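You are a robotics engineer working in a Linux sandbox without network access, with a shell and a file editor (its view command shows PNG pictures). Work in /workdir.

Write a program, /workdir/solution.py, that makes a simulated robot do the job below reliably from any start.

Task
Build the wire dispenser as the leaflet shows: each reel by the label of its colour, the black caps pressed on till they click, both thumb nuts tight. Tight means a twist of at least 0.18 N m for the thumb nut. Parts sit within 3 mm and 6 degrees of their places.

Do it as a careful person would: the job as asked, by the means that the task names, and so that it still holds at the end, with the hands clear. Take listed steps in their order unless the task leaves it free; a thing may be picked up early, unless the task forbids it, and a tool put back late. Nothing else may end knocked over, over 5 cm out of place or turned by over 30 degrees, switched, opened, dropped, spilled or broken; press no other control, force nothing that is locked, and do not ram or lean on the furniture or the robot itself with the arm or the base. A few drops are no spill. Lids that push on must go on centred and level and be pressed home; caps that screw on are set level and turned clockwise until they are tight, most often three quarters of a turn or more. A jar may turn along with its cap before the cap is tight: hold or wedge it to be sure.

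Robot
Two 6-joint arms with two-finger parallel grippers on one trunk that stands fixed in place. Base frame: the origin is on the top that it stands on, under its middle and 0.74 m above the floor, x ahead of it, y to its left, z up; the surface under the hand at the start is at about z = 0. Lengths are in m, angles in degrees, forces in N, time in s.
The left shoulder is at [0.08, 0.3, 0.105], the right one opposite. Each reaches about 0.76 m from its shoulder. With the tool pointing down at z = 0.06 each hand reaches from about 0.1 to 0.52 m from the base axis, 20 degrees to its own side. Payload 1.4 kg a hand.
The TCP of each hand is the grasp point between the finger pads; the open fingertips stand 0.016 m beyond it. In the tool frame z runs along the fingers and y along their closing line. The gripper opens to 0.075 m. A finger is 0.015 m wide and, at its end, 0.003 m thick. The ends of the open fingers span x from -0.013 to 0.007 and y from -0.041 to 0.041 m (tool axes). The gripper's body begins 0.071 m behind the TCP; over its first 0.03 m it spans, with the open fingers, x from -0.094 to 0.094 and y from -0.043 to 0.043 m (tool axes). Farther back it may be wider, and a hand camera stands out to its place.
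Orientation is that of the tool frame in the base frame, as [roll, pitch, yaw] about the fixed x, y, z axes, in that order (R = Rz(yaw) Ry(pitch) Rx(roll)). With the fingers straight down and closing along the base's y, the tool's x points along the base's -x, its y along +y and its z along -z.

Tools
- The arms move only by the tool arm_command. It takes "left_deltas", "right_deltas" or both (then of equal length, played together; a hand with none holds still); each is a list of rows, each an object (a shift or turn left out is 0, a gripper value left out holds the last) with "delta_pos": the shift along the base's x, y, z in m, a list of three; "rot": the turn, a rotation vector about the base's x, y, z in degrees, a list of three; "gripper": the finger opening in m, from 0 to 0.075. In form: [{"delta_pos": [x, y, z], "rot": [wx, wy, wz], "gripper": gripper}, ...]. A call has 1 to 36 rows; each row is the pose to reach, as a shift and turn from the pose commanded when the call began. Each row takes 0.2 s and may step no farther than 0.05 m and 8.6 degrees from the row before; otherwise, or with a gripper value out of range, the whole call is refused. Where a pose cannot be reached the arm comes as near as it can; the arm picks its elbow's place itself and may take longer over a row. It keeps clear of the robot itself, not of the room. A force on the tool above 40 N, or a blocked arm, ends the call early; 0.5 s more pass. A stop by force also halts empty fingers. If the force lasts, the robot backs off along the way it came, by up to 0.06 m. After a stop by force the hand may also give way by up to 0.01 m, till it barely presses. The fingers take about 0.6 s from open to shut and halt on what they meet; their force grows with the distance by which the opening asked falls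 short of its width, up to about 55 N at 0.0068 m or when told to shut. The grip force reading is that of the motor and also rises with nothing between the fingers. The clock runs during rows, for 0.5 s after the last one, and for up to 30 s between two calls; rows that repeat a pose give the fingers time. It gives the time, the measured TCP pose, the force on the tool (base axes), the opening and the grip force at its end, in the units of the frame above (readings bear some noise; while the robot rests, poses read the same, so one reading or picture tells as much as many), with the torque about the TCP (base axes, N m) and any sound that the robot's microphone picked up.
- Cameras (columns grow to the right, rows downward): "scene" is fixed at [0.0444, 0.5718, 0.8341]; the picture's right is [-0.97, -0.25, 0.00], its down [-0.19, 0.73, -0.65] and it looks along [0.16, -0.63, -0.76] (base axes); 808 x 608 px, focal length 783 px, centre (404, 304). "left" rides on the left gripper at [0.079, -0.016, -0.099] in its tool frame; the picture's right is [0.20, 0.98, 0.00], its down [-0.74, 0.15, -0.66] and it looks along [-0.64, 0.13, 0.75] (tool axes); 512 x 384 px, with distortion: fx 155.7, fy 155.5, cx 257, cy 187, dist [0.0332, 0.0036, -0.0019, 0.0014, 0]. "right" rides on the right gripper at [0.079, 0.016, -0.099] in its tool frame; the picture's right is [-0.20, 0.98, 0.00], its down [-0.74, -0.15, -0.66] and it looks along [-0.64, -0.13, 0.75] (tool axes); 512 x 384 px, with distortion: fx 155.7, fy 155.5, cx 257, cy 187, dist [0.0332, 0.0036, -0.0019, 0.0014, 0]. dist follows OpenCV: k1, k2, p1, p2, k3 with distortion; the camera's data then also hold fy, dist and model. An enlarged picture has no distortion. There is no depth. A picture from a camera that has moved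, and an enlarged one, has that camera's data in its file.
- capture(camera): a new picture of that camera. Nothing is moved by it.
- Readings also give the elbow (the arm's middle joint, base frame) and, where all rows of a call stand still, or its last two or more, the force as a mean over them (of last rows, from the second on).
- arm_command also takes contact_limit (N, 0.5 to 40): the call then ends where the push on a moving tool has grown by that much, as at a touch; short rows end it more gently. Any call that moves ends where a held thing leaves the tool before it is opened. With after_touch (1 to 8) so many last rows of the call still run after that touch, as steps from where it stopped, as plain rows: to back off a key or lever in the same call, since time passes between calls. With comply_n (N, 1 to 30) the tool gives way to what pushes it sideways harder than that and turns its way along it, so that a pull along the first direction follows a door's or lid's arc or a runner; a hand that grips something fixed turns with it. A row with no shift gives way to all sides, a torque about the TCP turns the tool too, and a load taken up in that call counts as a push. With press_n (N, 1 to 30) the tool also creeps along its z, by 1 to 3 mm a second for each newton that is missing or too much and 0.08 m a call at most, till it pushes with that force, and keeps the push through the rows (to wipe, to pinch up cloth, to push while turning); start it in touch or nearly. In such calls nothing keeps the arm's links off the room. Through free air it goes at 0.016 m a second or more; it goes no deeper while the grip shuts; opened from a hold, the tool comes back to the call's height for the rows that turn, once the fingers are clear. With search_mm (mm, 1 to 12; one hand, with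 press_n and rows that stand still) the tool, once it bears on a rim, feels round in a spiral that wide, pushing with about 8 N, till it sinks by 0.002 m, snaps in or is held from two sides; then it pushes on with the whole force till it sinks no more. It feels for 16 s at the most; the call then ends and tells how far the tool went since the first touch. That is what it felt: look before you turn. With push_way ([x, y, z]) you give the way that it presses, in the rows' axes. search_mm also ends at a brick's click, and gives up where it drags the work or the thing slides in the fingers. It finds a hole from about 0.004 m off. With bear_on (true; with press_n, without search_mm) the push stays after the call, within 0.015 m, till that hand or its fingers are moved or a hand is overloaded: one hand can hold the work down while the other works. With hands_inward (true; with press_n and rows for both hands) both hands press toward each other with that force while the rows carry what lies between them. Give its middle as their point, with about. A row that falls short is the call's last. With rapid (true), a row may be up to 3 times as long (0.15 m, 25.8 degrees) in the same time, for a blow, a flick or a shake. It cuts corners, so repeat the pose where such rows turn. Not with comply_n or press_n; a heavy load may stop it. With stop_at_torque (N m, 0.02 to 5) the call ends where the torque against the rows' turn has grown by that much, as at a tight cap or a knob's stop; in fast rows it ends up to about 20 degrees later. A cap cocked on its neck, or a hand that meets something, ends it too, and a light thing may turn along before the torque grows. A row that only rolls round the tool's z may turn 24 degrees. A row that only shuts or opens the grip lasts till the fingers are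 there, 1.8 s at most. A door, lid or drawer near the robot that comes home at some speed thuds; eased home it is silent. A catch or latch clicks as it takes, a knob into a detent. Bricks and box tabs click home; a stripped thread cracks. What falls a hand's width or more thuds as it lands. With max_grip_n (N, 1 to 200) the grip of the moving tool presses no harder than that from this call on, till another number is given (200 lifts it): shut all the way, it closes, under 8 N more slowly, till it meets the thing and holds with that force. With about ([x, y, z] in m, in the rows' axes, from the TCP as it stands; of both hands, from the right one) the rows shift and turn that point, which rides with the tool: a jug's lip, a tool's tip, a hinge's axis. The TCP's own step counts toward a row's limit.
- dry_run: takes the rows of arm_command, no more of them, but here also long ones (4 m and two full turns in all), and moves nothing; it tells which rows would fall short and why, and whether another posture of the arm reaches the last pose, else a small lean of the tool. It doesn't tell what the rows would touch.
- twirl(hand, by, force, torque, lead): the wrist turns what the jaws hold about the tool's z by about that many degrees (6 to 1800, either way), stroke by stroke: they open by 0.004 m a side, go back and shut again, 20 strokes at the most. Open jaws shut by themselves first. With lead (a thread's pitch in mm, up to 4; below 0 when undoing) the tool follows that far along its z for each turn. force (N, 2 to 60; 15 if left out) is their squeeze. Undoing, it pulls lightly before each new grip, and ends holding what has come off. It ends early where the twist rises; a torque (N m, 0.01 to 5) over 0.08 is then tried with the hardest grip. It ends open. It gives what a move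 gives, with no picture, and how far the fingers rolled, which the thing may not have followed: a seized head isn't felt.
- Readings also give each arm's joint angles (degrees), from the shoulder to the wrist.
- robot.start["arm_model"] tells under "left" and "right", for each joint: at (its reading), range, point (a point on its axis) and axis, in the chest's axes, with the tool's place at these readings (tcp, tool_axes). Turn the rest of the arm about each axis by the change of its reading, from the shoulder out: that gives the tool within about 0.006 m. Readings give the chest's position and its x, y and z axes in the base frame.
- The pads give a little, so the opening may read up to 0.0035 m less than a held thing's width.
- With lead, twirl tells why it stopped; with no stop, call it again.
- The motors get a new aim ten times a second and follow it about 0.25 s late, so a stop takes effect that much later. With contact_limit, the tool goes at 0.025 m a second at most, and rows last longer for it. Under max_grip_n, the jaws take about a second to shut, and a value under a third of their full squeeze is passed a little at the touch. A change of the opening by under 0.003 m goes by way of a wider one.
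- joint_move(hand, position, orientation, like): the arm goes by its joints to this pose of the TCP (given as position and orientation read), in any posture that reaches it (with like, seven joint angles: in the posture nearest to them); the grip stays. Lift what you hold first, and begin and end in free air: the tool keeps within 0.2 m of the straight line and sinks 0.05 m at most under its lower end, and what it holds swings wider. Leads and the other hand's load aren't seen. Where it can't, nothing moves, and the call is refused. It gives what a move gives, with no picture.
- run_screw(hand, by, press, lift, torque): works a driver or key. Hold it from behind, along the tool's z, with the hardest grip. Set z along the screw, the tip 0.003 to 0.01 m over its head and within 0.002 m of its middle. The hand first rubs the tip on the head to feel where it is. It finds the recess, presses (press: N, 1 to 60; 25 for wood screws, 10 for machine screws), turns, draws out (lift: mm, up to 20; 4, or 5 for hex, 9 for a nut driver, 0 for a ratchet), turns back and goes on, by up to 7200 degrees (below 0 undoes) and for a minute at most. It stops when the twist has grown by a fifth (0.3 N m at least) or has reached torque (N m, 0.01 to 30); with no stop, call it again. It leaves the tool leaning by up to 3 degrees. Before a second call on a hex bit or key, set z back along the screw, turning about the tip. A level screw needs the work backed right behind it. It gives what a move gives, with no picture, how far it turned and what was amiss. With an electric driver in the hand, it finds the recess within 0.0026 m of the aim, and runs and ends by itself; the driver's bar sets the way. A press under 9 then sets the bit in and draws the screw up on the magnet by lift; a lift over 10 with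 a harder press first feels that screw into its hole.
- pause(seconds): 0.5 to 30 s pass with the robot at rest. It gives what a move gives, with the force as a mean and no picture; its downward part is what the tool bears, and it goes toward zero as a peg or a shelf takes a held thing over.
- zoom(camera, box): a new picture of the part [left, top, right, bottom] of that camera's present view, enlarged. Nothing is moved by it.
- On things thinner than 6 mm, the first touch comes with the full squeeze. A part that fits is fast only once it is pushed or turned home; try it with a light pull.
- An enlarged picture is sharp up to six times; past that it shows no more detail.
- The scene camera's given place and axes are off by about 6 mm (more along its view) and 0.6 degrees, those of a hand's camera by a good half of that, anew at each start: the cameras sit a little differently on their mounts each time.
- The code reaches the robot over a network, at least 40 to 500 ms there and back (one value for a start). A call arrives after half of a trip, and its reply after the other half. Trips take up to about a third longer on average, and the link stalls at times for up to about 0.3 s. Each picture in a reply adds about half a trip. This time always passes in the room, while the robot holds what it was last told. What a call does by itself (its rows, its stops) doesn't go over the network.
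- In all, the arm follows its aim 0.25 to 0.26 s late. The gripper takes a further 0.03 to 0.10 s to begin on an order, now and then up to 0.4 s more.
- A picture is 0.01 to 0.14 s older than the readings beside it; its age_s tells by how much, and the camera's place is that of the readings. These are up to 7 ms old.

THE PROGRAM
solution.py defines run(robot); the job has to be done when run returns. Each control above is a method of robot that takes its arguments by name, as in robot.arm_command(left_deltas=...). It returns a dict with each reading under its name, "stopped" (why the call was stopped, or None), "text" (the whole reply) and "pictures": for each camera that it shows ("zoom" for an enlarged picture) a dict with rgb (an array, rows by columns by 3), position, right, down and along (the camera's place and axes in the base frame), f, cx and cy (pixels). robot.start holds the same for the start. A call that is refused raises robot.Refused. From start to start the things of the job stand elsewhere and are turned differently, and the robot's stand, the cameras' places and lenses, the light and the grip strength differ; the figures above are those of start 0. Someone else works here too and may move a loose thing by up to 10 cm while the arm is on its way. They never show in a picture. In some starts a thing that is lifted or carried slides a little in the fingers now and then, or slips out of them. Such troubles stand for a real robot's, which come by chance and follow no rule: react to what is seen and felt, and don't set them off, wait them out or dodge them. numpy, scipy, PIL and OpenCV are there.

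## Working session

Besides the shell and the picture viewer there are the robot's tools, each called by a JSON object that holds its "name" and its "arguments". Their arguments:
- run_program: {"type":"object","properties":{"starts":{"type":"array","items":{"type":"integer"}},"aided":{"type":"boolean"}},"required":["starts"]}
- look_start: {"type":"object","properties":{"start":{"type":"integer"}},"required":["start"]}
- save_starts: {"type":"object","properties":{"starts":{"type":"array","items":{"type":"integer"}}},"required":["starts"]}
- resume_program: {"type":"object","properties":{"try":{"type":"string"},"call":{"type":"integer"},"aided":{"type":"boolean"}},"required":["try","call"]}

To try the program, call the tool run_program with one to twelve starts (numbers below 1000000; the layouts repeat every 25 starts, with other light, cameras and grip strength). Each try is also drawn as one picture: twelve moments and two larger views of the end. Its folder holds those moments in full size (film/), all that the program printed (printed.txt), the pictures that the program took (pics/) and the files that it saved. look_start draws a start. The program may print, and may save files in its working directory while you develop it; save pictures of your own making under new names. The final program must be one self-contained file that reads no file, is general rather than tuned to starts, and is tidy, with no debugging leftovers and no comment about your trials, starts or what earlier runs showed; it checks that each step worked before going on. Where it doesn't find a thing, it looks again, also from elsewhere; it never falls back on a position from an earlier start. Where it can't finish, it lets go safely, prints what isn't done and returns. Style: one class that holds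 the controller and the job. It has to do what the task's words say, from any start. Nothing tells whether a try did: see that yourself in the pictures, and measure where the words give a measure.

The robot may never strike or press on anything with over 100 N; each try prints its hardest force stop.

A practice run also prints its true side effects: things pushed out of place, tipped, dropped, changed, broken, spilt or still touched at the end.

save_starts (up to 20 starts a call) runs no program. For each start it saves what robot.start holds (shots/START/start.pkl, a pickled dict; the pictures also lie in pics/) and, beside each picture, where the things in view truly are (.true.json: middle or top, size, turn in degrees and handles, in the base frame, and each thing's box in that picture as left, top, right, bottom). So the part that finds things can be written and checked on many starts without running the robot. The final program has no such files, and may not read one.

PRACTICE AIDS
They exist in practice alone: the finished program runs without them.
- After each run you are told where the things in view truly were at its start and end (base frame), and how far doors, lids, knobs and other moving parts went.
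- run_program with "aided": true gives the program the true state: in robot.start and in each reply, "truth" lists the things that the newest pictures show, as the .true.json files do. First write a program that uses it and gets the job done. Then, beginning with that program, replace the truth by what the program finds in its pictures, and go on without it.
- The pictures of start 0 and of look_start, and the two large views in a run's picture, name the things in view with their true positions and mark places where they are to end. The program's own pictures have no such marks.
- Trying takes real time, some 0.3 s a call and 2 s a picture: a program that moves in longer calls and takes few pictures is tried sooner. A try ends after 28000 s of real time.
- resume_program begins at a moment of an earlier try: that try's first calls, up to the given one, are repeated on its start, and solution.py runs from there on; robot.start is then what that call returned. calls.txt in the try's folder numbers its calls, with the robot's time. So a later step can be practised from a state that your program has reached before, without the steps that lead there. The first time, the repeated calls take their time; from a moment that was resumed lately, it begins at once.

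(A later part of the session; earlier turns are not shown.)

{"name": "run_program", "arguments": {"starts": [5], "aided": true}}

```text
start 5: the program ran to its end; ended at 7 s after 14 calls; force stops 0; side effects: none; picture: runs/003_start5/film.png
truly, at the start (base frame, m): felt washer middle [0.228, 0.034, 0.004], turned -153.0 degrees; blue wire reel middle [0.412, 0.037, 0.015], turned 72.0 degrees; nylon roller middle [0.306, -0.531, 0.007], turned 41.0 degrees; felt washer middle [0.241, -0.038, 0.004], turned 96.0 degrees; green wire reel middle [0.538, 0.127, 0.015], turned -156.0 degrees; nylon roller middle [0.183, -0.323, 0.007], turned -82.0 degrees; felt washer middle [0.206, -0.215, 0.004], turned 144.0 degrees; red wire reel middle [0.146, 0.033, 0.015], turned 38.0 degrees; nylon roller middle [0.192, -0.382, 0.007], turned -116.0 degrees; roller guard middle [0.463, -0.444, 0.015], turned -99.0 degrees; spindle cap middle [0.225, -0.317, 0.008], turned 96.0 degrees; spindle cap middle [0.25, -0.363, 0.008], turned 122.0 degrees; spindle cap middle [0.351, -0.367, 0.008], turned -90.0 degrees; thumb nut middle [0.311, -0.451, 0.007], turned 10.0 degrees; thumb nut middle [0.404, -0.53, 0.007], turned 98.0 degrees; yellow jig peg middle [0.405, 0.291, 0.027], turned 90.0 degrees
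truly, at the end (base frame, m): felt washer middle [0.228, 0.034, 0.004], turned -153.0 degrees; blue wire reel middle [0.412, 0.037, 0.015], turned 72.0 degrees; nylon roller middle [0.306, -0.531, 0.007], turned 41.0 degrees; felt washer middle [0.241, -0.038, 0.004], turned 96.0 degrees; green wire reel middle [0.538, 0.127, 0.015], turned -156.0 degrees; nylon roller middle [0.183, -0.323, 0.007], turned -82.0 degrees; felt washer middle [0.206, -0.215, 0.004], turned 144.0 degrees; red wire reel middle [0.146, 0.033, 0.015], turned 38.0 degrees; nylon roller middle [0.192, -0.382, 0.007], turned -116.0 degrees; roller guard middle [0.463, -0.444, 0.015], turned -99.0 degrees; spindle cap middle [0.225, -0.317, 0.008], turned 96.0 degrees; spindle cap middle [0.25, -0.363, 0.008], turned 122.0 degrees; spindle cap middle [0.351, -0.367, 0.008], turned -90.0 degrees; thumb nut middle [0.311, -0.451, 0.007], turned 10.0 degrees; thumb nut middle [0.404, -0.53, 0.007], turned 98.0 degrees; yellow jig peg middle [0.405, 0.291, 0.027], turned 90.0 degrees
 520.3, 'cy': 222.1, 'age_s': 0.097, 'rgb': (608, 808, 3)}
2.64 times; it has an f, cx and cy of its own
['stopped', 'text', '2.64 times; it has an f, cx and cy of its own', 'truth', 'pictures']
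[{'name': 'felt washer', 'centre': [0.228, 0.034, 0.004], 'size': [0.04, 0.038, 0.008], 'yaw': -153.0, 'tilt': 0, 'foot_top_z': [0.0, 0.008]}, {'name': 'blue wire reel', 'centre': [0.412, 0.037, 0.015], 'size': [0.056, 0.056, 0.03], 'yaw': 72.0, 'tilt': 0, 'foot_top_z': [0.0, 0.03]}, {'name': 'nylon roller', 'centre': [0.306, -0.531, 0.007], 'size': [0.024, 0.023, 0.014], 'yaw': 41.0, 'tilt': 0, 'foot_top_z': [0.0, 0.014]}, {'name': 'felt washer', 'centre': [0.241, -0.038, 0.004], 'size': [0.04, 0.038, 0.008], 'yaw': 96.0, 'tilt': 0, 'foot_top_z': [0.0, 0.008]}, {'name': 'green wire reel', 'centre': [0.538, 0.127, 0.015], 'size': [0.056, 0.056, 0.03], 'yaw': -156.0, 'tilt': 0, 'foot_top_z': [0.0, 0.03]}, {'name': 'nylon roller', 'centre': [0.183, -0.323, 0.007], 'size': [0.024, 0.023, 0.014], 'yaw': -82.0, 'tilt': 0, 'foot_top_z': [0.0, 0.014]}, {'name': 'felt washer', 'centre': [0.206, -0.215, 0.004], 'size': [0.04, 0.038, 0.008], 'yaw': 144.0, 'tilt': 0, 'foot_top_z': [0.0, 0.008]}, {'name': 'red wire reel', 'centre': [0.146, 0.033, 0.015], 'size': [0.056, 0.056, 0.03], 'yaw': 38.0, 'tilt': 0, 'foot_top_z': [0.0, 0.03]}, {'name': 'nylon roller', 'centre': [0.192, -0.382, 0.007], 'size': [0.024, 0.023, 0.014], 'yaw': -116.0, 'tilt': 0, 'foot_top_z': [0.0, 0.014]}, {'name': 'roller guard', 'centre': [0.463, -0.444, 0.015], 'size': [0.156, 0.034, 0.006], 'yaw': -99.0, 'tilt': 0, 'foot_top_z': [0.012, 0.018]}, {'name': 'spindle cap', 'centre': [0.225, -0.317, 0.008], 'size': [0.022, 0.022, 0.016], 'yaw': 96.0, 'tilt': 0, 'foot_top_z': [0.0, 0.016]}, {'name': 'spindle cap', 'centre': [0.25, -0.363, 0.008], 'size': [0.022, 0.022, 0.016], 'yaw': 122.0, 'tilt': 0, 'foot_top_z': [0.0, 0.016]}, {'name': 'spindle cap', 'centre': [0.351, -0.367, 0.008], 'size': [0.022, 0.022, 0.016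], 'yaw': -90.0, 'tilt': 0, 'foot_top_z': [0.0, 0.016]}, {'name': 'thumb nut', 'centre': [0.311, -0.451, 0.007], 'size': [0.026, 0.025, 0.014], 'yaw': 10.0, 'tilt': 0, 'foot_top_z': [0.0, 0.014]}, {'name': 'thumb nut', 'centre': [0.404, -0.53, 0.007], 'size': [0.026, 0.025, 0.014], 'yaw': 98.0, 'tilt': 0, 'foot_top_z': [0.0, 0.014]}, {'name': 'yellow jig peg', 'centre': [0.405, 0.291, 0.027], 'size': [0.012, 0.012, 0.031], 'yaw': 90.0, 'tilt': 0, 'foot_top_z': [0.011, 0.042]}]
['Refused', 'start']
```

View /workdir/pics/layout.png

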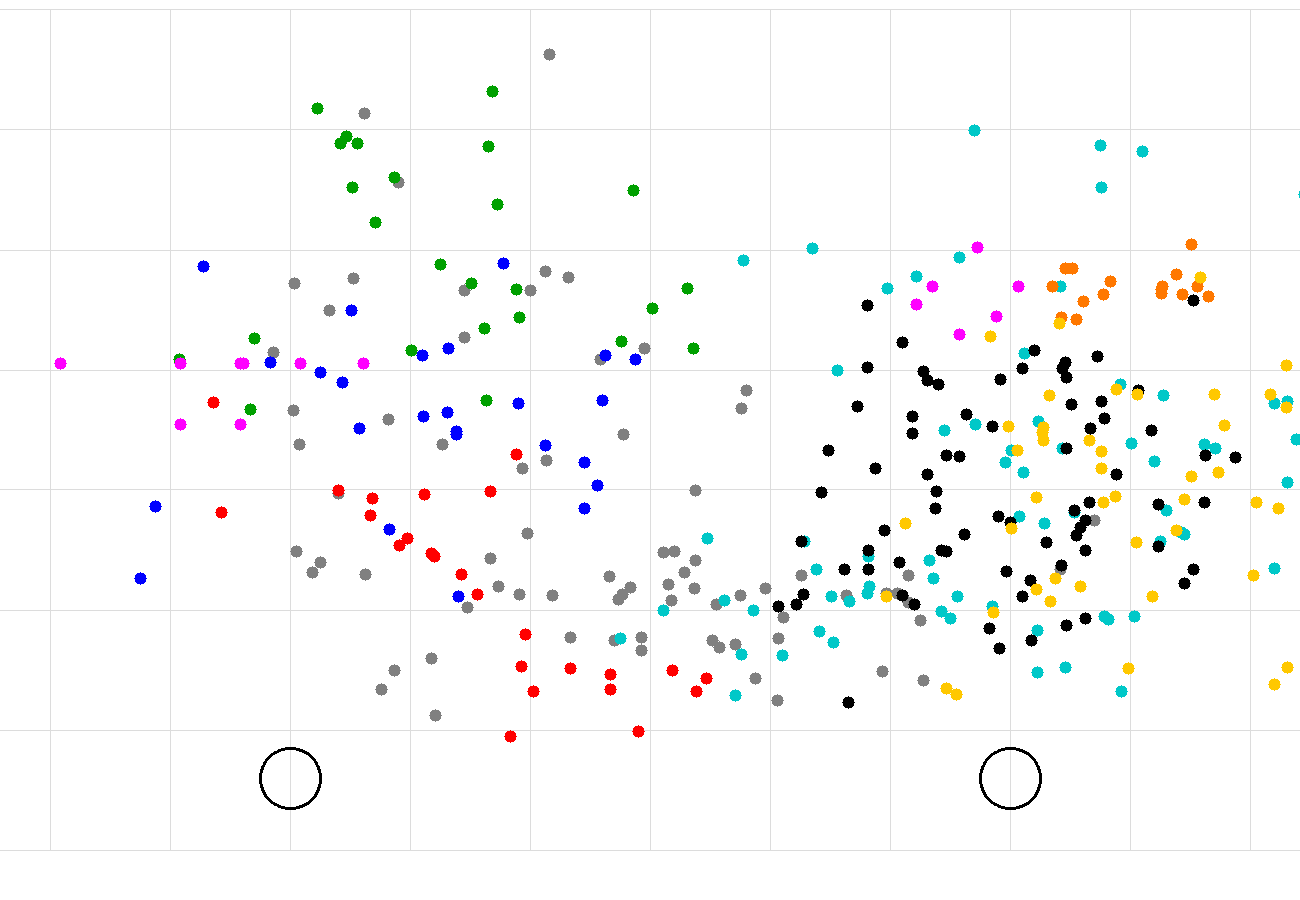

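```bash
cd /workdir; ls runs/003_start5 runs/003_start5/pics; cat runs/003_start5/calls.txt; python3 -c "
import cv2, numpy as np,glob
fs=sorted(glob.glob('runs/003_start5/pics/*zoom*.png'))
print(fs)
ims=[cv2.resize(cv2.imread(f),(600,450)) for f in fs[1:10]]
cv2.imwrite('pics/leaf.png',np.vstack([np.hstack(ims[3*i:3*i+3]) for i in range(3)]))
"
```

```text
runs/003_start5:
calls.txt
film
film.png
pics
printed.txt
solution.py

runs/003_start5/pics:
000_left.json
000_left.png
000_right.json
000_right.png
000_scene.json
000_scene.png
001_zoom.json
001_zoom.png
002_zoom.json
002_zoom.png
003_zoom.json
003_zoom.png
004_zoom.json
004_zoom.png
005_zoom.json
005_zoom.png
006_zoom.json
006_zoom.png
007_zoom.json
007_zoom.png
008_zoom.json
008_zoom.png
009_zoom.json
009_zoom.png
010_zoom.json
010_zoom.png
011_zoom.json
011_zoom.png
012_zoom.json
012_zoom.png
014_zoom.json
014_zoom.png
015_zoom.json
015_zoom.png
1 0.2 s zoom
2 0.7 s zoom
3 1.1 s zoom
4 1.6 s zoom
5 2.0 s zoom
6 2.5 s zoom
7 3.0 s zoom
8 3.5 s zoom
9 4.0 s zoom
10 4.4 s zoom
11 4.9 s zoom
12 5.4 s zoom
13 5.9 s zoom
14 6.3 s zoom
['runs/003_start5/pics/001_zoom.png', 'runs/003_start5/pics/002_zoom.png', 'runs/003_start5/pics/003_zoom.png', 'runs/003_start5/pics/004_zoom.png', 'runs/003_start5/pics/005_zoom.png', 'runs/003_start5/pics/006_zoom.png', 'runs/003_start5/pics/007_zoom.png', 'runs/003_start5/pics/008_zoom.png', 'runs/003_start5/pics/009_zoom.png', 'runs/003_start5/pics/010_zoom.png', 'runs/003_start5/pics/011_zoom.png', 'runs/003_start5/pics/012_zoom.png', 'runs/003_start5/pics/014_zoom.png', 'runs/003_start5/pics/015_zoom.png']
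```

View /workdir/pics/leaf.png

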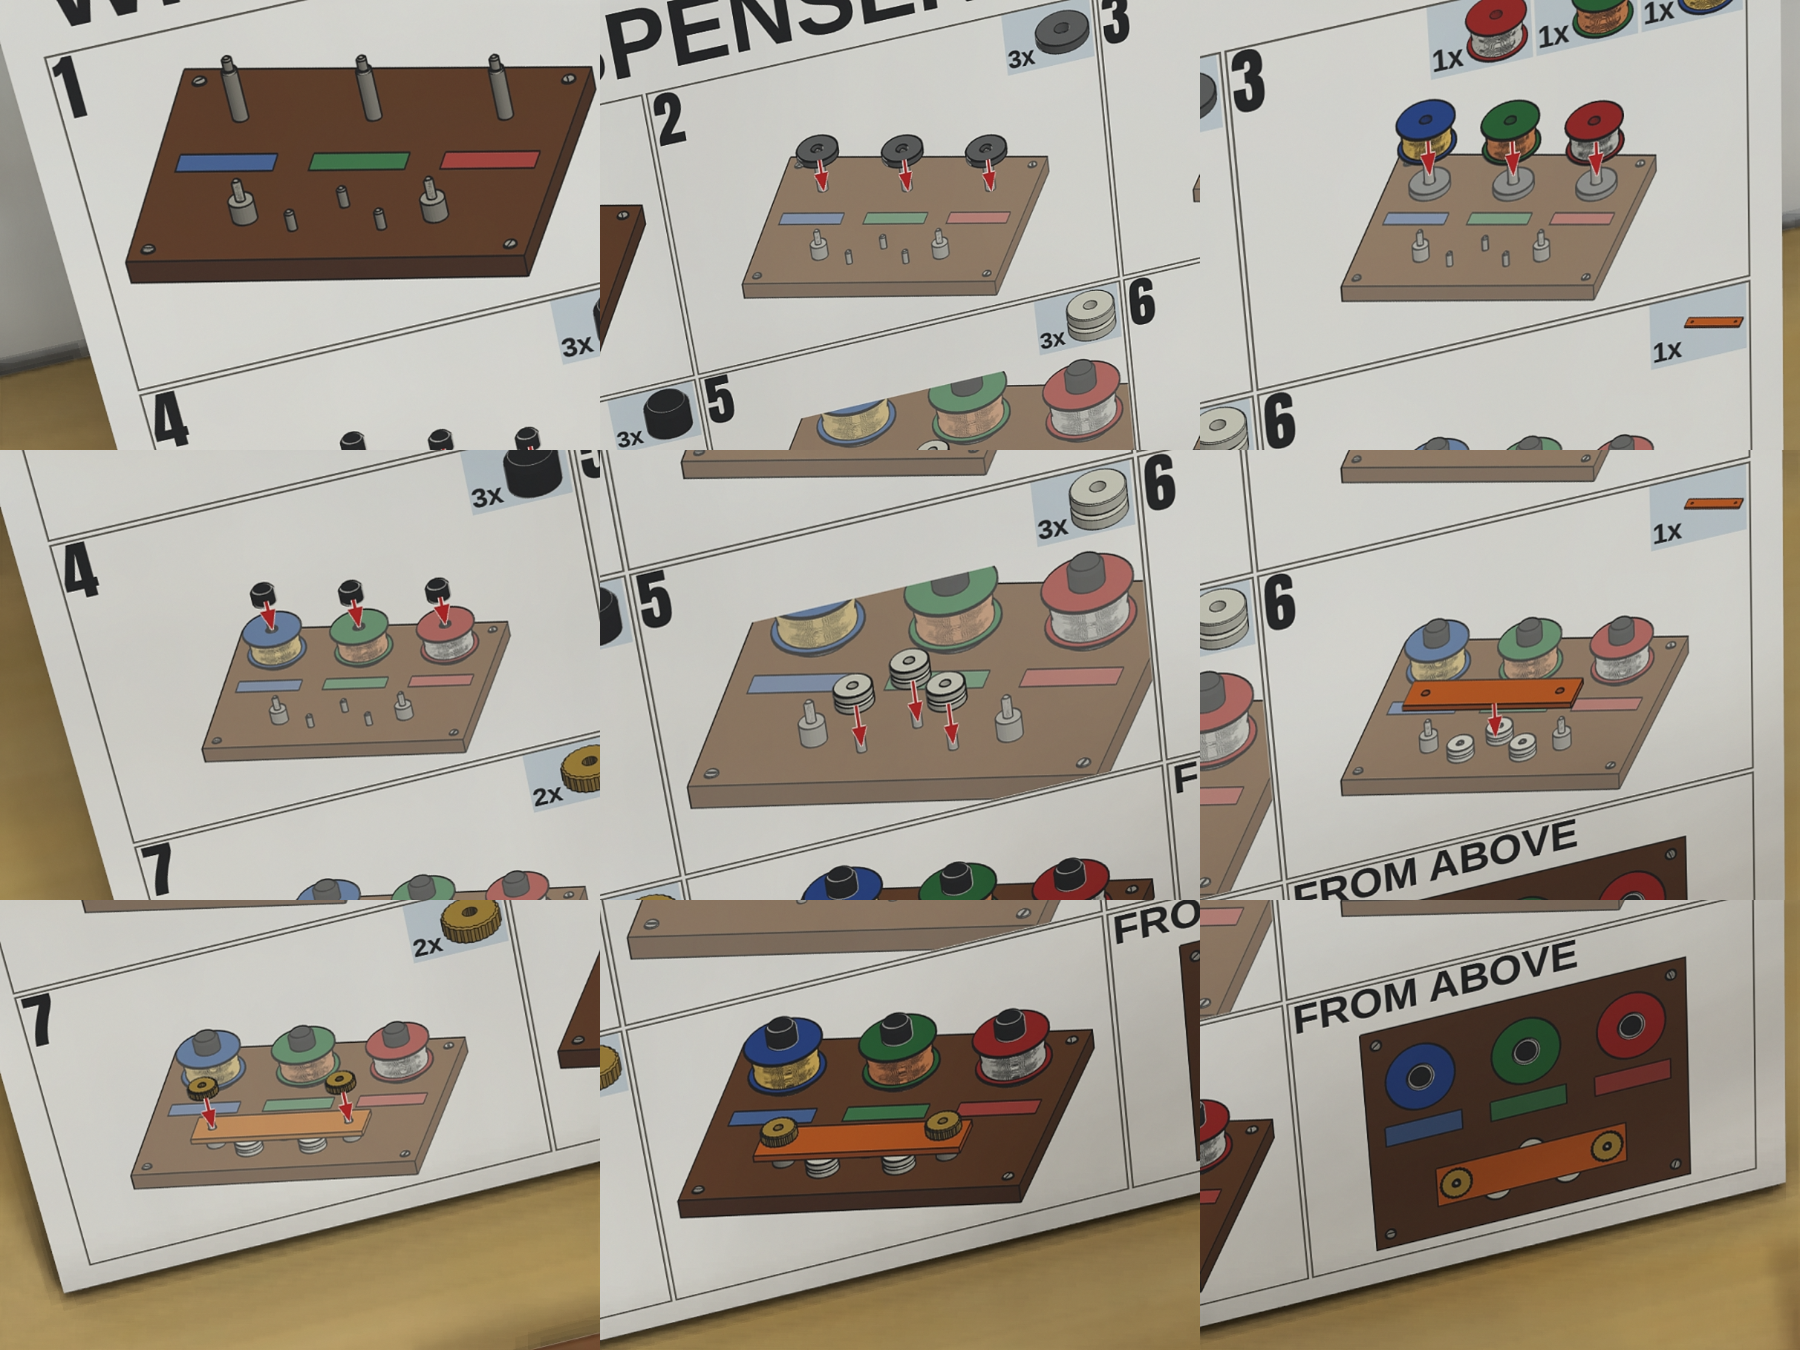

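```bash
cd /workdir; python3 -c "
import cv2, numpy as np,glob
fs=sorted(glob.glob('runs/003_start5/pics/*zoom*.png'))
ims=[cv2.resize(cv2.imread(f),(808,608)) for f in fs[10:14]]
cv2.imwrite('pics/t.png',np.vstack([np.hstack(ims[2*i:2*i+2]) for i in range(2)]))
"; cat runs/003_start5/printed.txt | cut -c1-400 | head -20
```

```text
0 {'position': array([-0.0095,  0.0076,  1.0761]), 'right': array([-0.2653, -0.9642,  0.    ]), 'down': array([-0.9178,  0.2525, -0.3063]), 'along': array([ 0.2953, -0.0813, -0.9519]), 'f': 1902.1, 'cx': 441.7, 'cy': 818.8, 'age_s': 0.106, 'rgb': (608, 808, 3)}
1 {'position': array([-0.0095,  0.0076,  1.0761]), 'right': array([-0.2653, -0.9642,  0.    ]), 'down': array([-0.9178,  0.2525, -0.3063]), 'along': array([ 0.2953, -0.0813, -0.9519]), 'f': 5706.4, 'cx': 1284.7, 'cy': 2134.1, 'age_s': 0.098, 'rgb': (608, 808, 3)}
2 {'position': array([-0.0095,  0.0076,  1.0761]), 'right': array([-0.2653, -0.9642,  0.    ]), 'down': array([-0.9178,  0.2525, -0.3063]), 'along': array([ 0.2953, -0.0813, -0.9519]), 'f': 4771.0, 'cx': 464.8, 'cy': 1986.1, 'age_s': 0.114, 'rgb': (608, 808, 3)}
3 {'position': array([-0.0095,  0.0076,  1.0761]), 'right': array([-0.2653, -0.9642,  0.    ]), 'down': array([-0.9178,  0.2525, -0.3063]), 'along': array([ 0.2953, -0.0813, -0.9519]), 'f': 5706.4, 'cx': -210.1, 'cy': 2456.3, 'age_s': 0.086, 'rgb': (608, 808, 3)}
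4 {'position': array([-0.0095,  0.0076,  1.0761]), 'right': array([-0.2653, -0.9642,  0.    ]), 'down': array([-0.9178,  0.2525, -0.3063]), 'along': array([ 0.2953, -0.0813, -0.9519]), 'f': 5706.4, 'cx': 1163.5, 'cy': 1730.1, 'age_s': 0.108, 'rgb': (608, 808, 3)}
5 {'position': array([-0.0095,  0.0076,  1.0761]), 'right': array([-0.2653, -0.9642,  0.    ]), 'down': array([-0.9178,  0.2525, -0.3063]), 'along': array([ 0.2953, -0.0813, -0.9519]), 'f': 5706.4, 'cx': 436.3, 'cy': 1932.1, 'age_s': 0.104, 'rgb': (608, 808, 3)}
6 {'position': array([-0.0095,  0.0076,  1.0761]), 'right': array([-0.2653, -0.9642,  0.    ]), 'down': array([-0.9178,  0.2525, -0.3063]), 'along': array([ 0.2953, -0.0813, -0.9519]), 'f': 5706.4, 'cx': -210.1, 'cy': 2093.7, 'age_s': 0.112, 'rgb': (608, 808, 3)}
7 {'position': array([-0.0095,  0.0076,  1.0761]), 'right': array([-0.2653, -0.9642,  0.    ]), 'down': array([-0.9178,  0.2525, -0.3063]), 'along': array([ 0.2953, -0.0813, -0.9519]), 'f': 5706.4, 'cx': 1001.9, 'cy': 1326.1, 'age_s': 0.088, 'rgb': (608, 808, 3)}
8 {'position': array([-0.0095,  0.0076,  1.0761]), 'right': array([-0.2653, -0.9642,  0.    ]), 'down': array([-0.9178,  0.2525, -0.3063]), 'along': array([ 0.2953, -0.0813, -0.9519]), 'f': 5706.4, 'cx': 355.5, 'cy': 1528.1, 'age_s': 0.113, 'rgb': (608, 808, 3)}
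9 {'position': array([-0.0095,  0.0076,  1.0761]), 'right': array([-0.2653, -0.9642,  0.    ]), 'down': array([-0.9178,  0.2525, -0.3063]), 'along': array([ 0.2953, -0.0813, -0.9519]), 'f': 5706.4, 'cx': -210.1, 'cy': 1649.3, 'age_s': 0.102, 'rgb': (608, 808, 3)}
10 {'position': array([-0.0095,  0.0076,  1.0761]), 'right': array([-0.2653, -0.9642,  0.    ]), 'down': array([-0.9178,  0.2525, -0.3063]), 'along': array([ 0.2953, -0.0813, -0.9519]), 'f': 2683.7, 'cx': 248.2, 'cy': 509.2, 'age_s': 0.094, 'rgb': (608, 808, 3)}
11 {'position': array([-0.0095,  0.0076,  1.0761]), 'right': array([-0.2653, -0.9642,  0.    ]), 'down': array([-0.9178,  0.2525, -0.3063]), 'along': array([ 0.2953, -0.0813, -0.9519]), 'f': 4755.3, 'cx': 26.9, 'cy': 465.6, 'age_s': 0.103, 'rgb': (608, 808, 3)}
12 {'position': array([-0.0095,  0.0076,  1.0761]), 'right': array([-0.2653, -0.9642,  0.    ]), 'down': array([-0.9178,  0.2525, -0.3063]), 'along': array([ 0.2953, -0.0813, -0.9519]), 'f': 3566.5, 'cx': -585.8, 'cy': 879.7, 'age_s': 0.085, 'rgb': (608, 808, 3)}
13 {'position': array([-0.0095,  0.0076,  1.0761]), 'right': array([-0.2653, -0.9642,  0.    ]), 'down': array([-0.9178,  0.2525, -0.3063]), 'along': array([ 0.2953, -0.0813, -0.9519]), 'f': 1866.9, 'cx': 520.3, 'cy': 222.1, 'age_s': 0.097, 'rgb': (608, 808, 3)}
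2.64 times; it has an f, cx and cy of its own
['stopped', 'text', '2.64 times; it has an f, cx and cy of its own', 'truth', 'pictures']
[{'name': 'felt washer', 'centre': [0.228, 0.034, 0.004], 'size': [0.04, 0.038, 0.008], 'yaw': -153.0, 'tilt': 0, 'foot_top_z': [0.0, 0.008]}, {'name': 'blue wire reel', 'centre': [0.412, 0.037, 0.015], 'size': [0.056, 0.056, 0.03], 'yaw': 72.0, 'tilt': 0, 'foot_top_z': [0.0, 0.03]}, {'name': 'nylon roller', 'centre': [0.306, -0.531, 0.007], 'size': [0.024, 0.023, 0.014], 'yaw': 41.0, 'tilt': 0, '
['Refused', 'start']
```

View /workdir/pics/t.png

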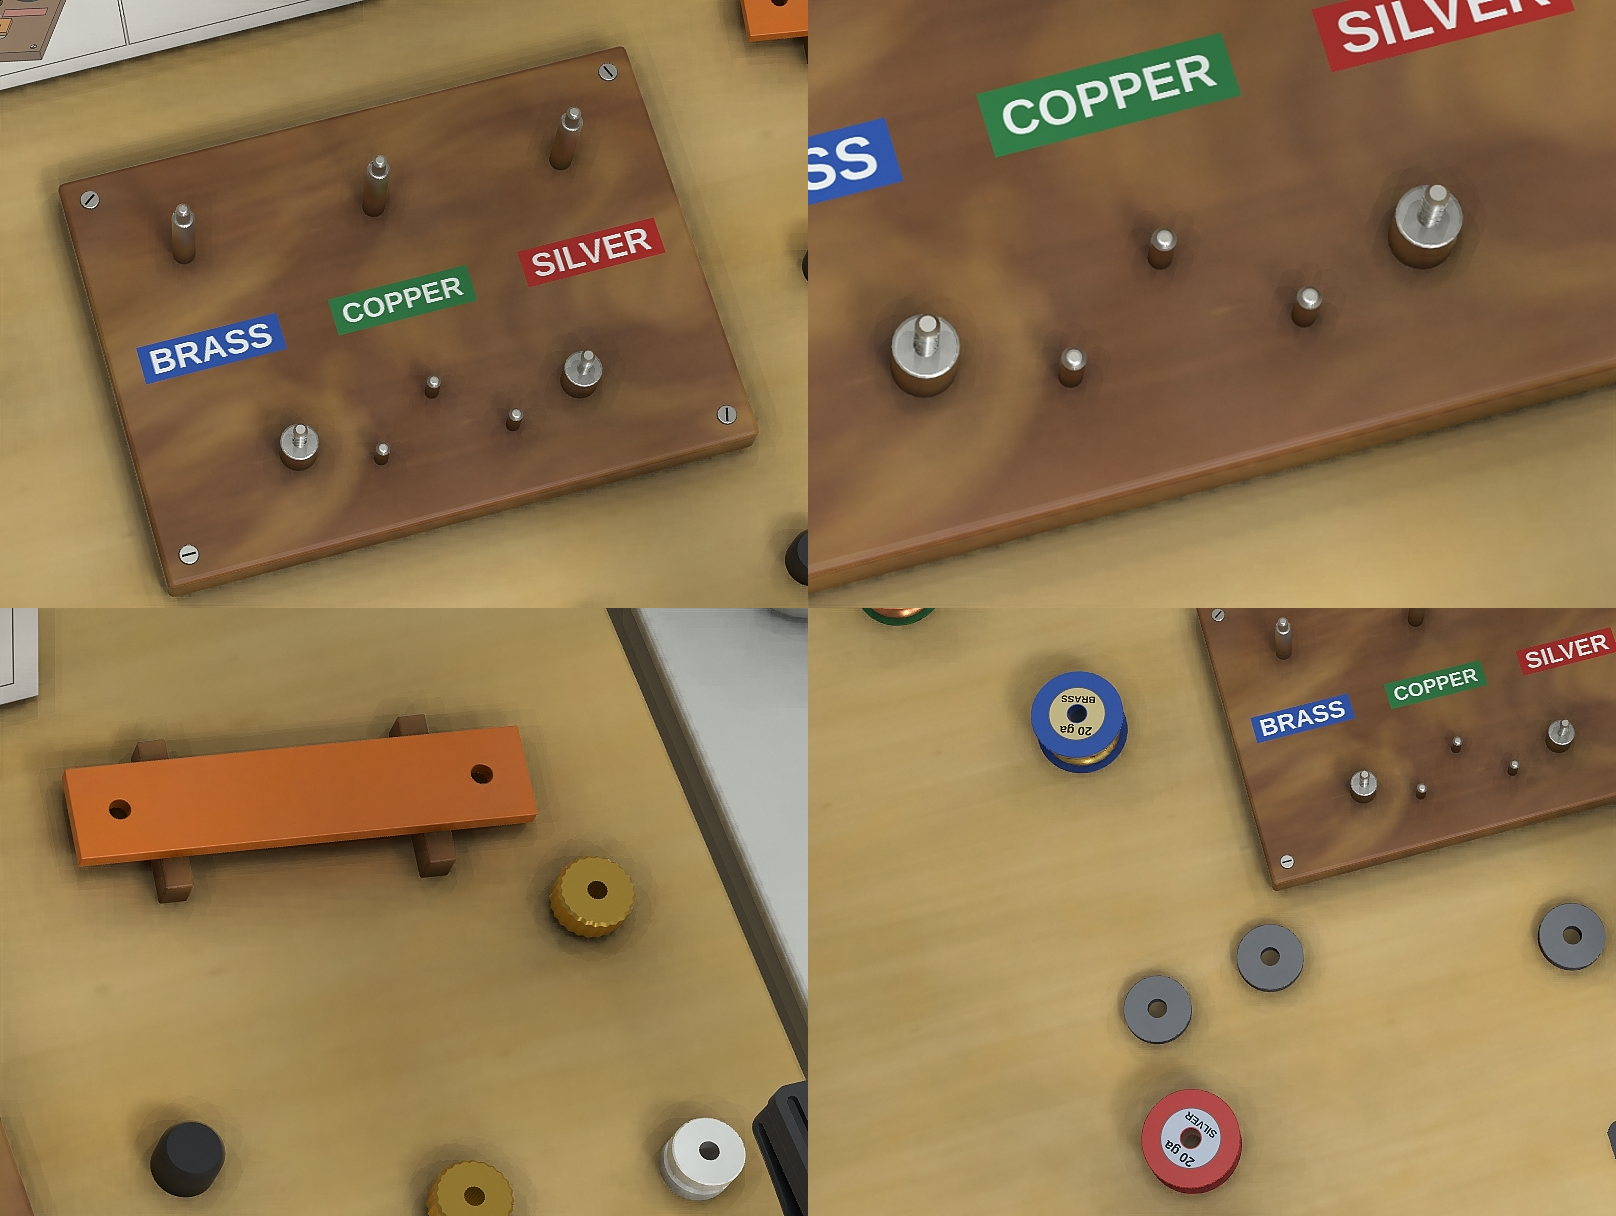

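{"name": "look_start", "arguments": {"start": 13}}

```text
time: 0.0
left_position: [0.3996, 0.2968, 0.1305]
left_orientation: [-179.5, 0.5, -179.6]
left_ft_force: [-0.5, 0.2, -0.8]
left_moment: [-0.02, 0.01, 0.0]
left_width: 0.075
left_grasp_force: 0.2
left_joint angles: [0.2, 24.8, 0.0, 73.0, 81.7, 89.5, 0.6]
left_elbow: [0.189, 0.2999, 0.3448]
right_position: [0.4, -0.2969, 0.1306]
right_orientation: [179.5, 0.5, 179.4]
right_ft_force: [-1.1, 0.2, -0.6]
right_moment: [0.01, 0.0, 0.0]
right_width: 0.075
right_grasp_force: 0.0
right_joint angles: [0.2, 24.9, 0.0, 72.8, 81.9, 89.5, 0.8]
right_elbow: [0.1916, -0.3008, 0.3403]
chest position: [-0.0002, 0.0001, 0.1051]
chest axes: [[1.0, 0.0, 0.0], [0.0, 1.0, 0.0], [0.0, 0.0, 1.0]]
pictures: runs/004_start13/pics/000_scene.png, runs/004_start13/pics/000_right.png, runs/004_start13/pics/000_left.png
```

```bash
cd /workdir; mkdir -p dev; cat > dev/kin.py <<'E'
import numpy as np, pickle
from scipy.spatial.transform import Rotation as Rot
def rv(v): return Rot.from_rotvec(v).as_matrix()
class Arm:
    def __init__(s,m,chest):
        k=[0,1,3,4,5,6]
        s.at=np.radians(np.array(m['at'])[k]); s.ax=np.array(m['axis'])[k]; s.ax/=np.linalg.norm(s.ax,axis=1)[:,None]
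        s.pt=np.array(m['point'])[k]+chest; s.rng=np.radians(np.array(m['range'])[k])
        s.p0=np.array(m['tcp'])+chest; s.R0=Rot.from_matrix(np.array(m['tool_axes']).T).as_matrix()
    def fk(s,q):
        R=np.eye(3); t=np.zeros(3); A=[];P=[]
        for a,p,d in zip(s.ax,s.pt,q-s.at):
            A.append(R@a);P.append(R@p+t)
            r=rv(a*d); t=t+R@(p-r@p); R=R@r
        return R@s.p0+t,R@s.R0,np.array(A),np.array(P)
    def ik(s,p,R,q=None):
        if q is None:
            q=s.at.copy(); d=p-s.pt[0]; q[0]=np.arctan2(d[1],d[0])*s.ax[0][2]; q[1:4]=np.radians([25,73,82]); q[4]=np.pi/2;q[5]=0
        for i in range(60):
            pp,RR,A,P=s.fk(q)
            e=np.r_[p-pp,0.2*Rot.from_matrix(R@RR.T).as_rotvec()]
            if np.abs(e).max()<1e-5: break
            J=np.vstack([np.cross(A,pp-P).T,0.2*A.T])
            dq=np.linalg.solve(J.T@J+1e-5*np.eye(6),J.T@e)
            q=np.clip(q+dq*min(1,0.4/np.abs(dq).max()),s.rng[:,0],s.rng[:,1])
        return q,np.abs(e).max()
def toolR(head,lean):
    return rv([0,0,np.radians(head)])@rv([0,-np.radians(lean),0])@np.diag([-1.,1,-1])
if __name__=='__main__':
    s=pickle.load(open('shots/0/start.pkl','rb'))
    a=Arm(s['arm_model']['right'],np.array(s['chest position']))
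    print(a.fk(a.at)[:2], toolR(0,30))
    for z in (0.01,0.04,0.07,0.1,0.13):
      for h,l in ((0,-20),(0,-10),(0,0),(0,10),(0,20),(0,30),(0,40),(110,-20),(110,-35),(90,-30)):
        ok=[r for r in np.arange(0.05,0.75,0.01) if a.ik(np.array([0.06+r,-0.3,z]),toolR(h,l))[1]<1e-4]
        print(z,h,l,np.round([min(ok),max(ok)],2) if ok else None, np.round(np.degrees(a.ik(np.array([0.06+max(ok),-0.3,z]),toolR(h,l))[0])) if ok else '')
E
time python3 dev/kin.py
```

```text
(array([ 0.3992, -0.2968,  0.131 ]), array([[-0.9999493 ,  0.00802451,  0.00608381],
       [ 0.00807533,  0.99993231,  0.00837612],
       [-0.00601618,  0.00842482, -0.99994641]])) [[-0.8660254  0.         0.5      ]
 [ 0.         1.         0.       ]
 [-0.5        0.        -0.8660254]]
0.01 0 -20 [0.05 0.36] [-0. 54. 58. 87. 90. -0.]
0.01 0 -10 [0.05 0.41] [-0. 58. 48. 85. 90. -0.]
0.01 0 0 [0.05 0.46] [-0. 62. 37. 81. 90. -0.]
0.01 0 10 [0.05 0.51] [-0. 68. 25. 77. 90. -0.]
0.01 0 20 [0.05 0.55] [-0. 65. 31. 64. 90. -0.]
0.01 0 30 [0.06 0.6 ] [-0. 73. 18. 59. 90. -0.]
0.01 0 40 [0.11 0.64] [-0. 70. 27. 43. 90. -0.]
0.01 110 -20 [0.05 0.55] [  10.   72.   24.   81.  110. -100.]
0.01 110 -35 [0.05 0.56] [ 13.  73.  29.  74. 125. -98.]
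0.01 90 -30 [0.05 0.49] [ 14.  67.  38.  83. 119. -74.]
0.04 0 -20 [0.05 0.33] [-0. 44. 69. 86. 90. -0.]
0.04 0 -10 [0.05 0.4 ] [-0. 54. 48. 88. 90. -0.]
0.04 0 0 [0.05 0.45] [-0. 58. 37. 84. 90. -0.]
0.04 0 10 [0.05 0.5 ] [-0. 64. 25. 81. 90. -0.]
0.04 0 20 [0.05 0.54] [-0. 61. 31. 68. 90. -0.]
0.04 0 30 [0.05 0.59] [-0. 68. 21. 61. 90. -0.]
0.04 0 40 [0.09 0.63] [-0. 65. 30. 45. 90. -0.]
0.04 110 -20 [0.05 0.54] [  10.   66.   27.   83.  110. -100.]
0.04 110 -35 [0.05 0.55] [ 14.  67.  33.  75. 125. -98.]
0.04 90 -30 [0.05 0.48] [ 14.  62.  40.  86. 119. -74.]
0.07 0 -20 [0.05 0.3 ] [-0. 36. 77. 87. 90. -0.]
0.07 0 -10 [0.05 0.37] [-0. 44. 59. 87. 90. -0.]
0.07 0 0 [0.05 0.43] [-0. 51. 44. 85. 90. -0.]
0.07 0 10 [0.05 0.49] [-0. 64. 18. 88. 90. -0.]
0.07 0 20 [0.05 0.53] [-0. 59. 28. 73. 90. -0.]
0.07 0 30 [0.05 0.58] [-0. 67. 16. 67. 90. -0.]
0.07 0 40 [0.07 0.62] [-0. 62. 30. 48. 90. -0.]
0.07 110 -20 [0.05 0.52] [  11.   57.   39.   81.  110. -100.]
0.07 110 -35 [0.05 0.54] [ 14.  63.  35.  78. 125. -97.]
0.07 90 -30 [0.05 0.46] [ 15.  54.  48.  86. 119. -73.]
0.1 0 -20 [0.05 0.25] [-0. 23. 89. 88. 90. -0.]
0.1 0 -10 [0.05 0.33] [-0. 33. 71. 87. 90. -0.]
0.1 0 0 [0.05 0.41] [-0. 45. 48. 87. 90. -0.]
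0.1 0 10 [0.05 0.47] [-0. 54. 30. 86. 90. -0.]
0.1 0 20 [0.05 0.52] [-0. 62. 16. 82. 90. -0.]
0.1 0 30 [0.05 0.56] [-0. 55. 31. 63. 90. -0.]
0.1 0 40 [0.05 0.61] [-0. 60. 27. 53. 90. -0.]
0.1 110 -20 [0.09 0.51] [  11.   55.   36.   86.  110. -100.]
0.1 110 -35 [0.09 0.53] [ 14.  59.  34.  83. 125. -97.]
0.1 90 -30 [0.07 0.44] [ 15.  48.  53.  88. 119. -72.]
0.13 0 -20 None 
0.13 0 -10 [0.1  0.28] [-0. 21. 82. 88. 90. -0.]
0.13 0 0 [0.07 0.37] [-0. 34. 60. 87. 90. -0.]
0.13 0 10 [0.06 0.44] [-0. 43. 42. 84. 90. -0.]
0.13 0 20 [0.05 0.5 ] [-0. 53. 26. 81. 90. -0.]
0.13 0 30 [0.05 0.55] [-0. 57. 20. 73. 90. -0.]
0.13 0 40 [0.05 0.59] [-0. 52. 34. 54. 90. -0.]
0.13 110 -20 [0.13 0.48] [ 12.  45.  47.  85. 110. -99.]
0.13 110 -35 [0.14 0.51] [ 15.  52.  40.  84. 125. -96.]
0.13 90 -30 [0.14 0.4 ] [ 17.  37.  65.  88. 119. -71.]
real	1m12.692s
user	1m12.245s
sys	0m0.267s
```

```bash
cd /workdir; cat > dev/ortho.py <<'E'
import numpy as np, cv2, pickle, json
def proj(p,X):
    d=X-p['position']; z=d@p['along']
    return np.stack([p['cx']+p['f']*(d@p['right'])/z,p['cy']+p['f']*(d@p['down'])/z],-1)
ims=[]
for i in range(25):
    p=pickle.load(open(f'shots/{i}/start.pkl','rb'))['pictures']['scene']
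    res=0.0035
    xs=np.arange(0.75,0,-res); ys=np.arange(0.55,-0.72,-res)
    X=np.stack([*np.meshgrid(xs,ys,indexing='ij'),np.full((len(xs),len(ys)),0.015)],-1)
    uv=proj(p,X).astype(np.float32)
    im=cv2.remap(p['rgb'][...,::-1].copy(),uv[...,0],uv[...,1],cv2.INTER_LINEAR)
    for y in (0.3,0,-0.3): cv2.line(im,(int((0.55-y)/res),0),(int((0.55-y)/res),300),(255,255,0),1)
    cv2.line(im,(0,int(0.35/res)),(400,int(0.35/res)),(255,255,0),1)
    cv2.putText(im,str(i),(5,20),0,0.7,(0,0,255),2)
    ims.append(im)
cv2.imwrite('pics/t.png',np.vstack([np.hstack(ims[5*i:5*i+5]) for i in range(5)]))
E
python3 dev/ortho.py
```

```text
(no output)
```

View /workdir/pics/t.png

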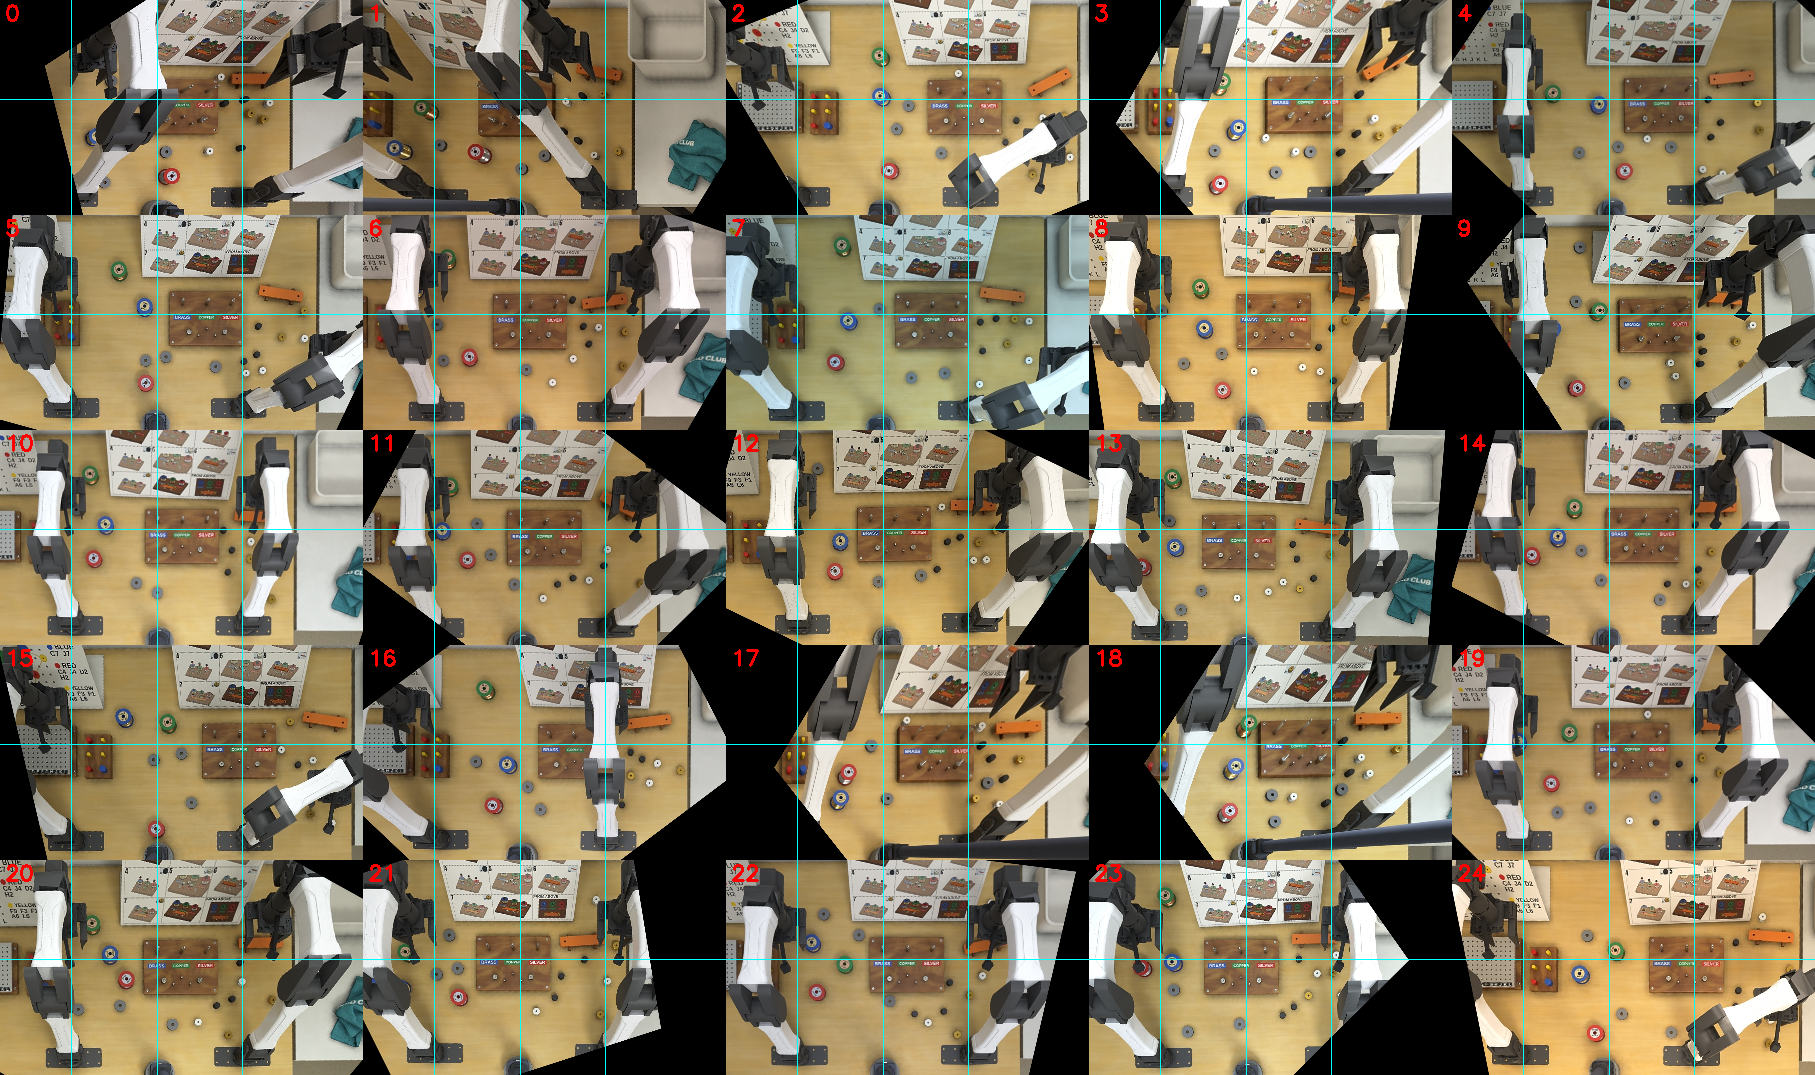

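```bash
cd /workdir
cat > solution.py <<'E'
import numpy as np, cv2, time, pickle
from scipy.spatial.transform import Rotation as Rot
def rv(v): return Rot.from_rotvec(v).as_matrix()
def toolR(head,lean):
    return rv([0,0,np.radians(head)])@rv([0,-np.radians(lean),0])@np.diag([-1.,1,-1])
def run(robot):
    log=[]
    st={'r':robot.start}
    def pose(h):
        r=st['r']; return np.array(r[h+'_position']),Rot.from_euler('xyz',r[h+'_orientation'],degrees=True).as_matrix()
    cmd={h:pose(h) for h in('left','right')}
    def call(n,**k):
        t=time.time(); r=getattr(robot,n)(**k)
        if 'left_position' in r: st['r']=r
        log.append((n,k,r)); 
        print(n,round(time.time()-t,2),list(r['pictures']),r['stopped'],r.get('time'))
        return r
    def go(h,p,R,g=None):
        p0,R0=cmd[h]; d=np.array(p)-p0; w=Rot.from_matrix(R@R0.T).as_rotvec(degrees=True)
        n=int(max(np.linalg.norm(d)/0.03,np.linalg.norm(w)/7))+1
        rows=[{'delta_pos':(d*(i+1)/n).tolist(),'rot':(w*(i+1)/n).tolist()} for i in range(n)]
        if g is not None:
            for x in rows: x['gripper']=g
        r=call('arm_command',**{h+'_deltas':rows}); cmd[h]=(np.array(p),R)
        pp,RR=pose(h)
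        print(h,p,'err',np.round((pp-p)*1000,1),np.round(Rot.from_matrix(RR@R.T).as_rotvec(degrees=True),1),r[h+'_ft_force'],r[h+'_joint angles'])
        return r
    r=go('right',[0.33,-0.2,0.13],toolR(20,0)); print(r['text'])
    for p,hd,ln,g in [([0.33,-0.1,0.11],30,0,.075),([0.36,-0.09,0.09],0,0,.04),([0.33,-0.15,0.09],-40,0,.02),([0.30,-0.09,0.09],70,0,0),([0.38,-0.05,0.11],35,20,.075),([0.25,-0.2,0.11],35,-10,.075),([0.25,-0.05,0.11],35,0,.075)]:
        go('right',p,toolR(hd,ln),g)
        call('capture',camera='right')
        call('zoom',camera='right',box=[128,60,384,252])
    r=call('pause',seconds=0.5); print(r['text'])
    r=call('dry_run',right_deltas=[{'delta_pos':[0.4,0,0]}]); print(r['text'])
    r=call('joint_move',hand='right',position=[0.2,-0.4,0.12],orientation=[180,0,180]); print(r['text'])
    r=call('arm_command',right_deltas=[{'delta_pos':[0,0,0]}]); print(r['text'])
    pickle.dump(log,open('log.pkl','wb'))
E
```

```text
(no output)
```

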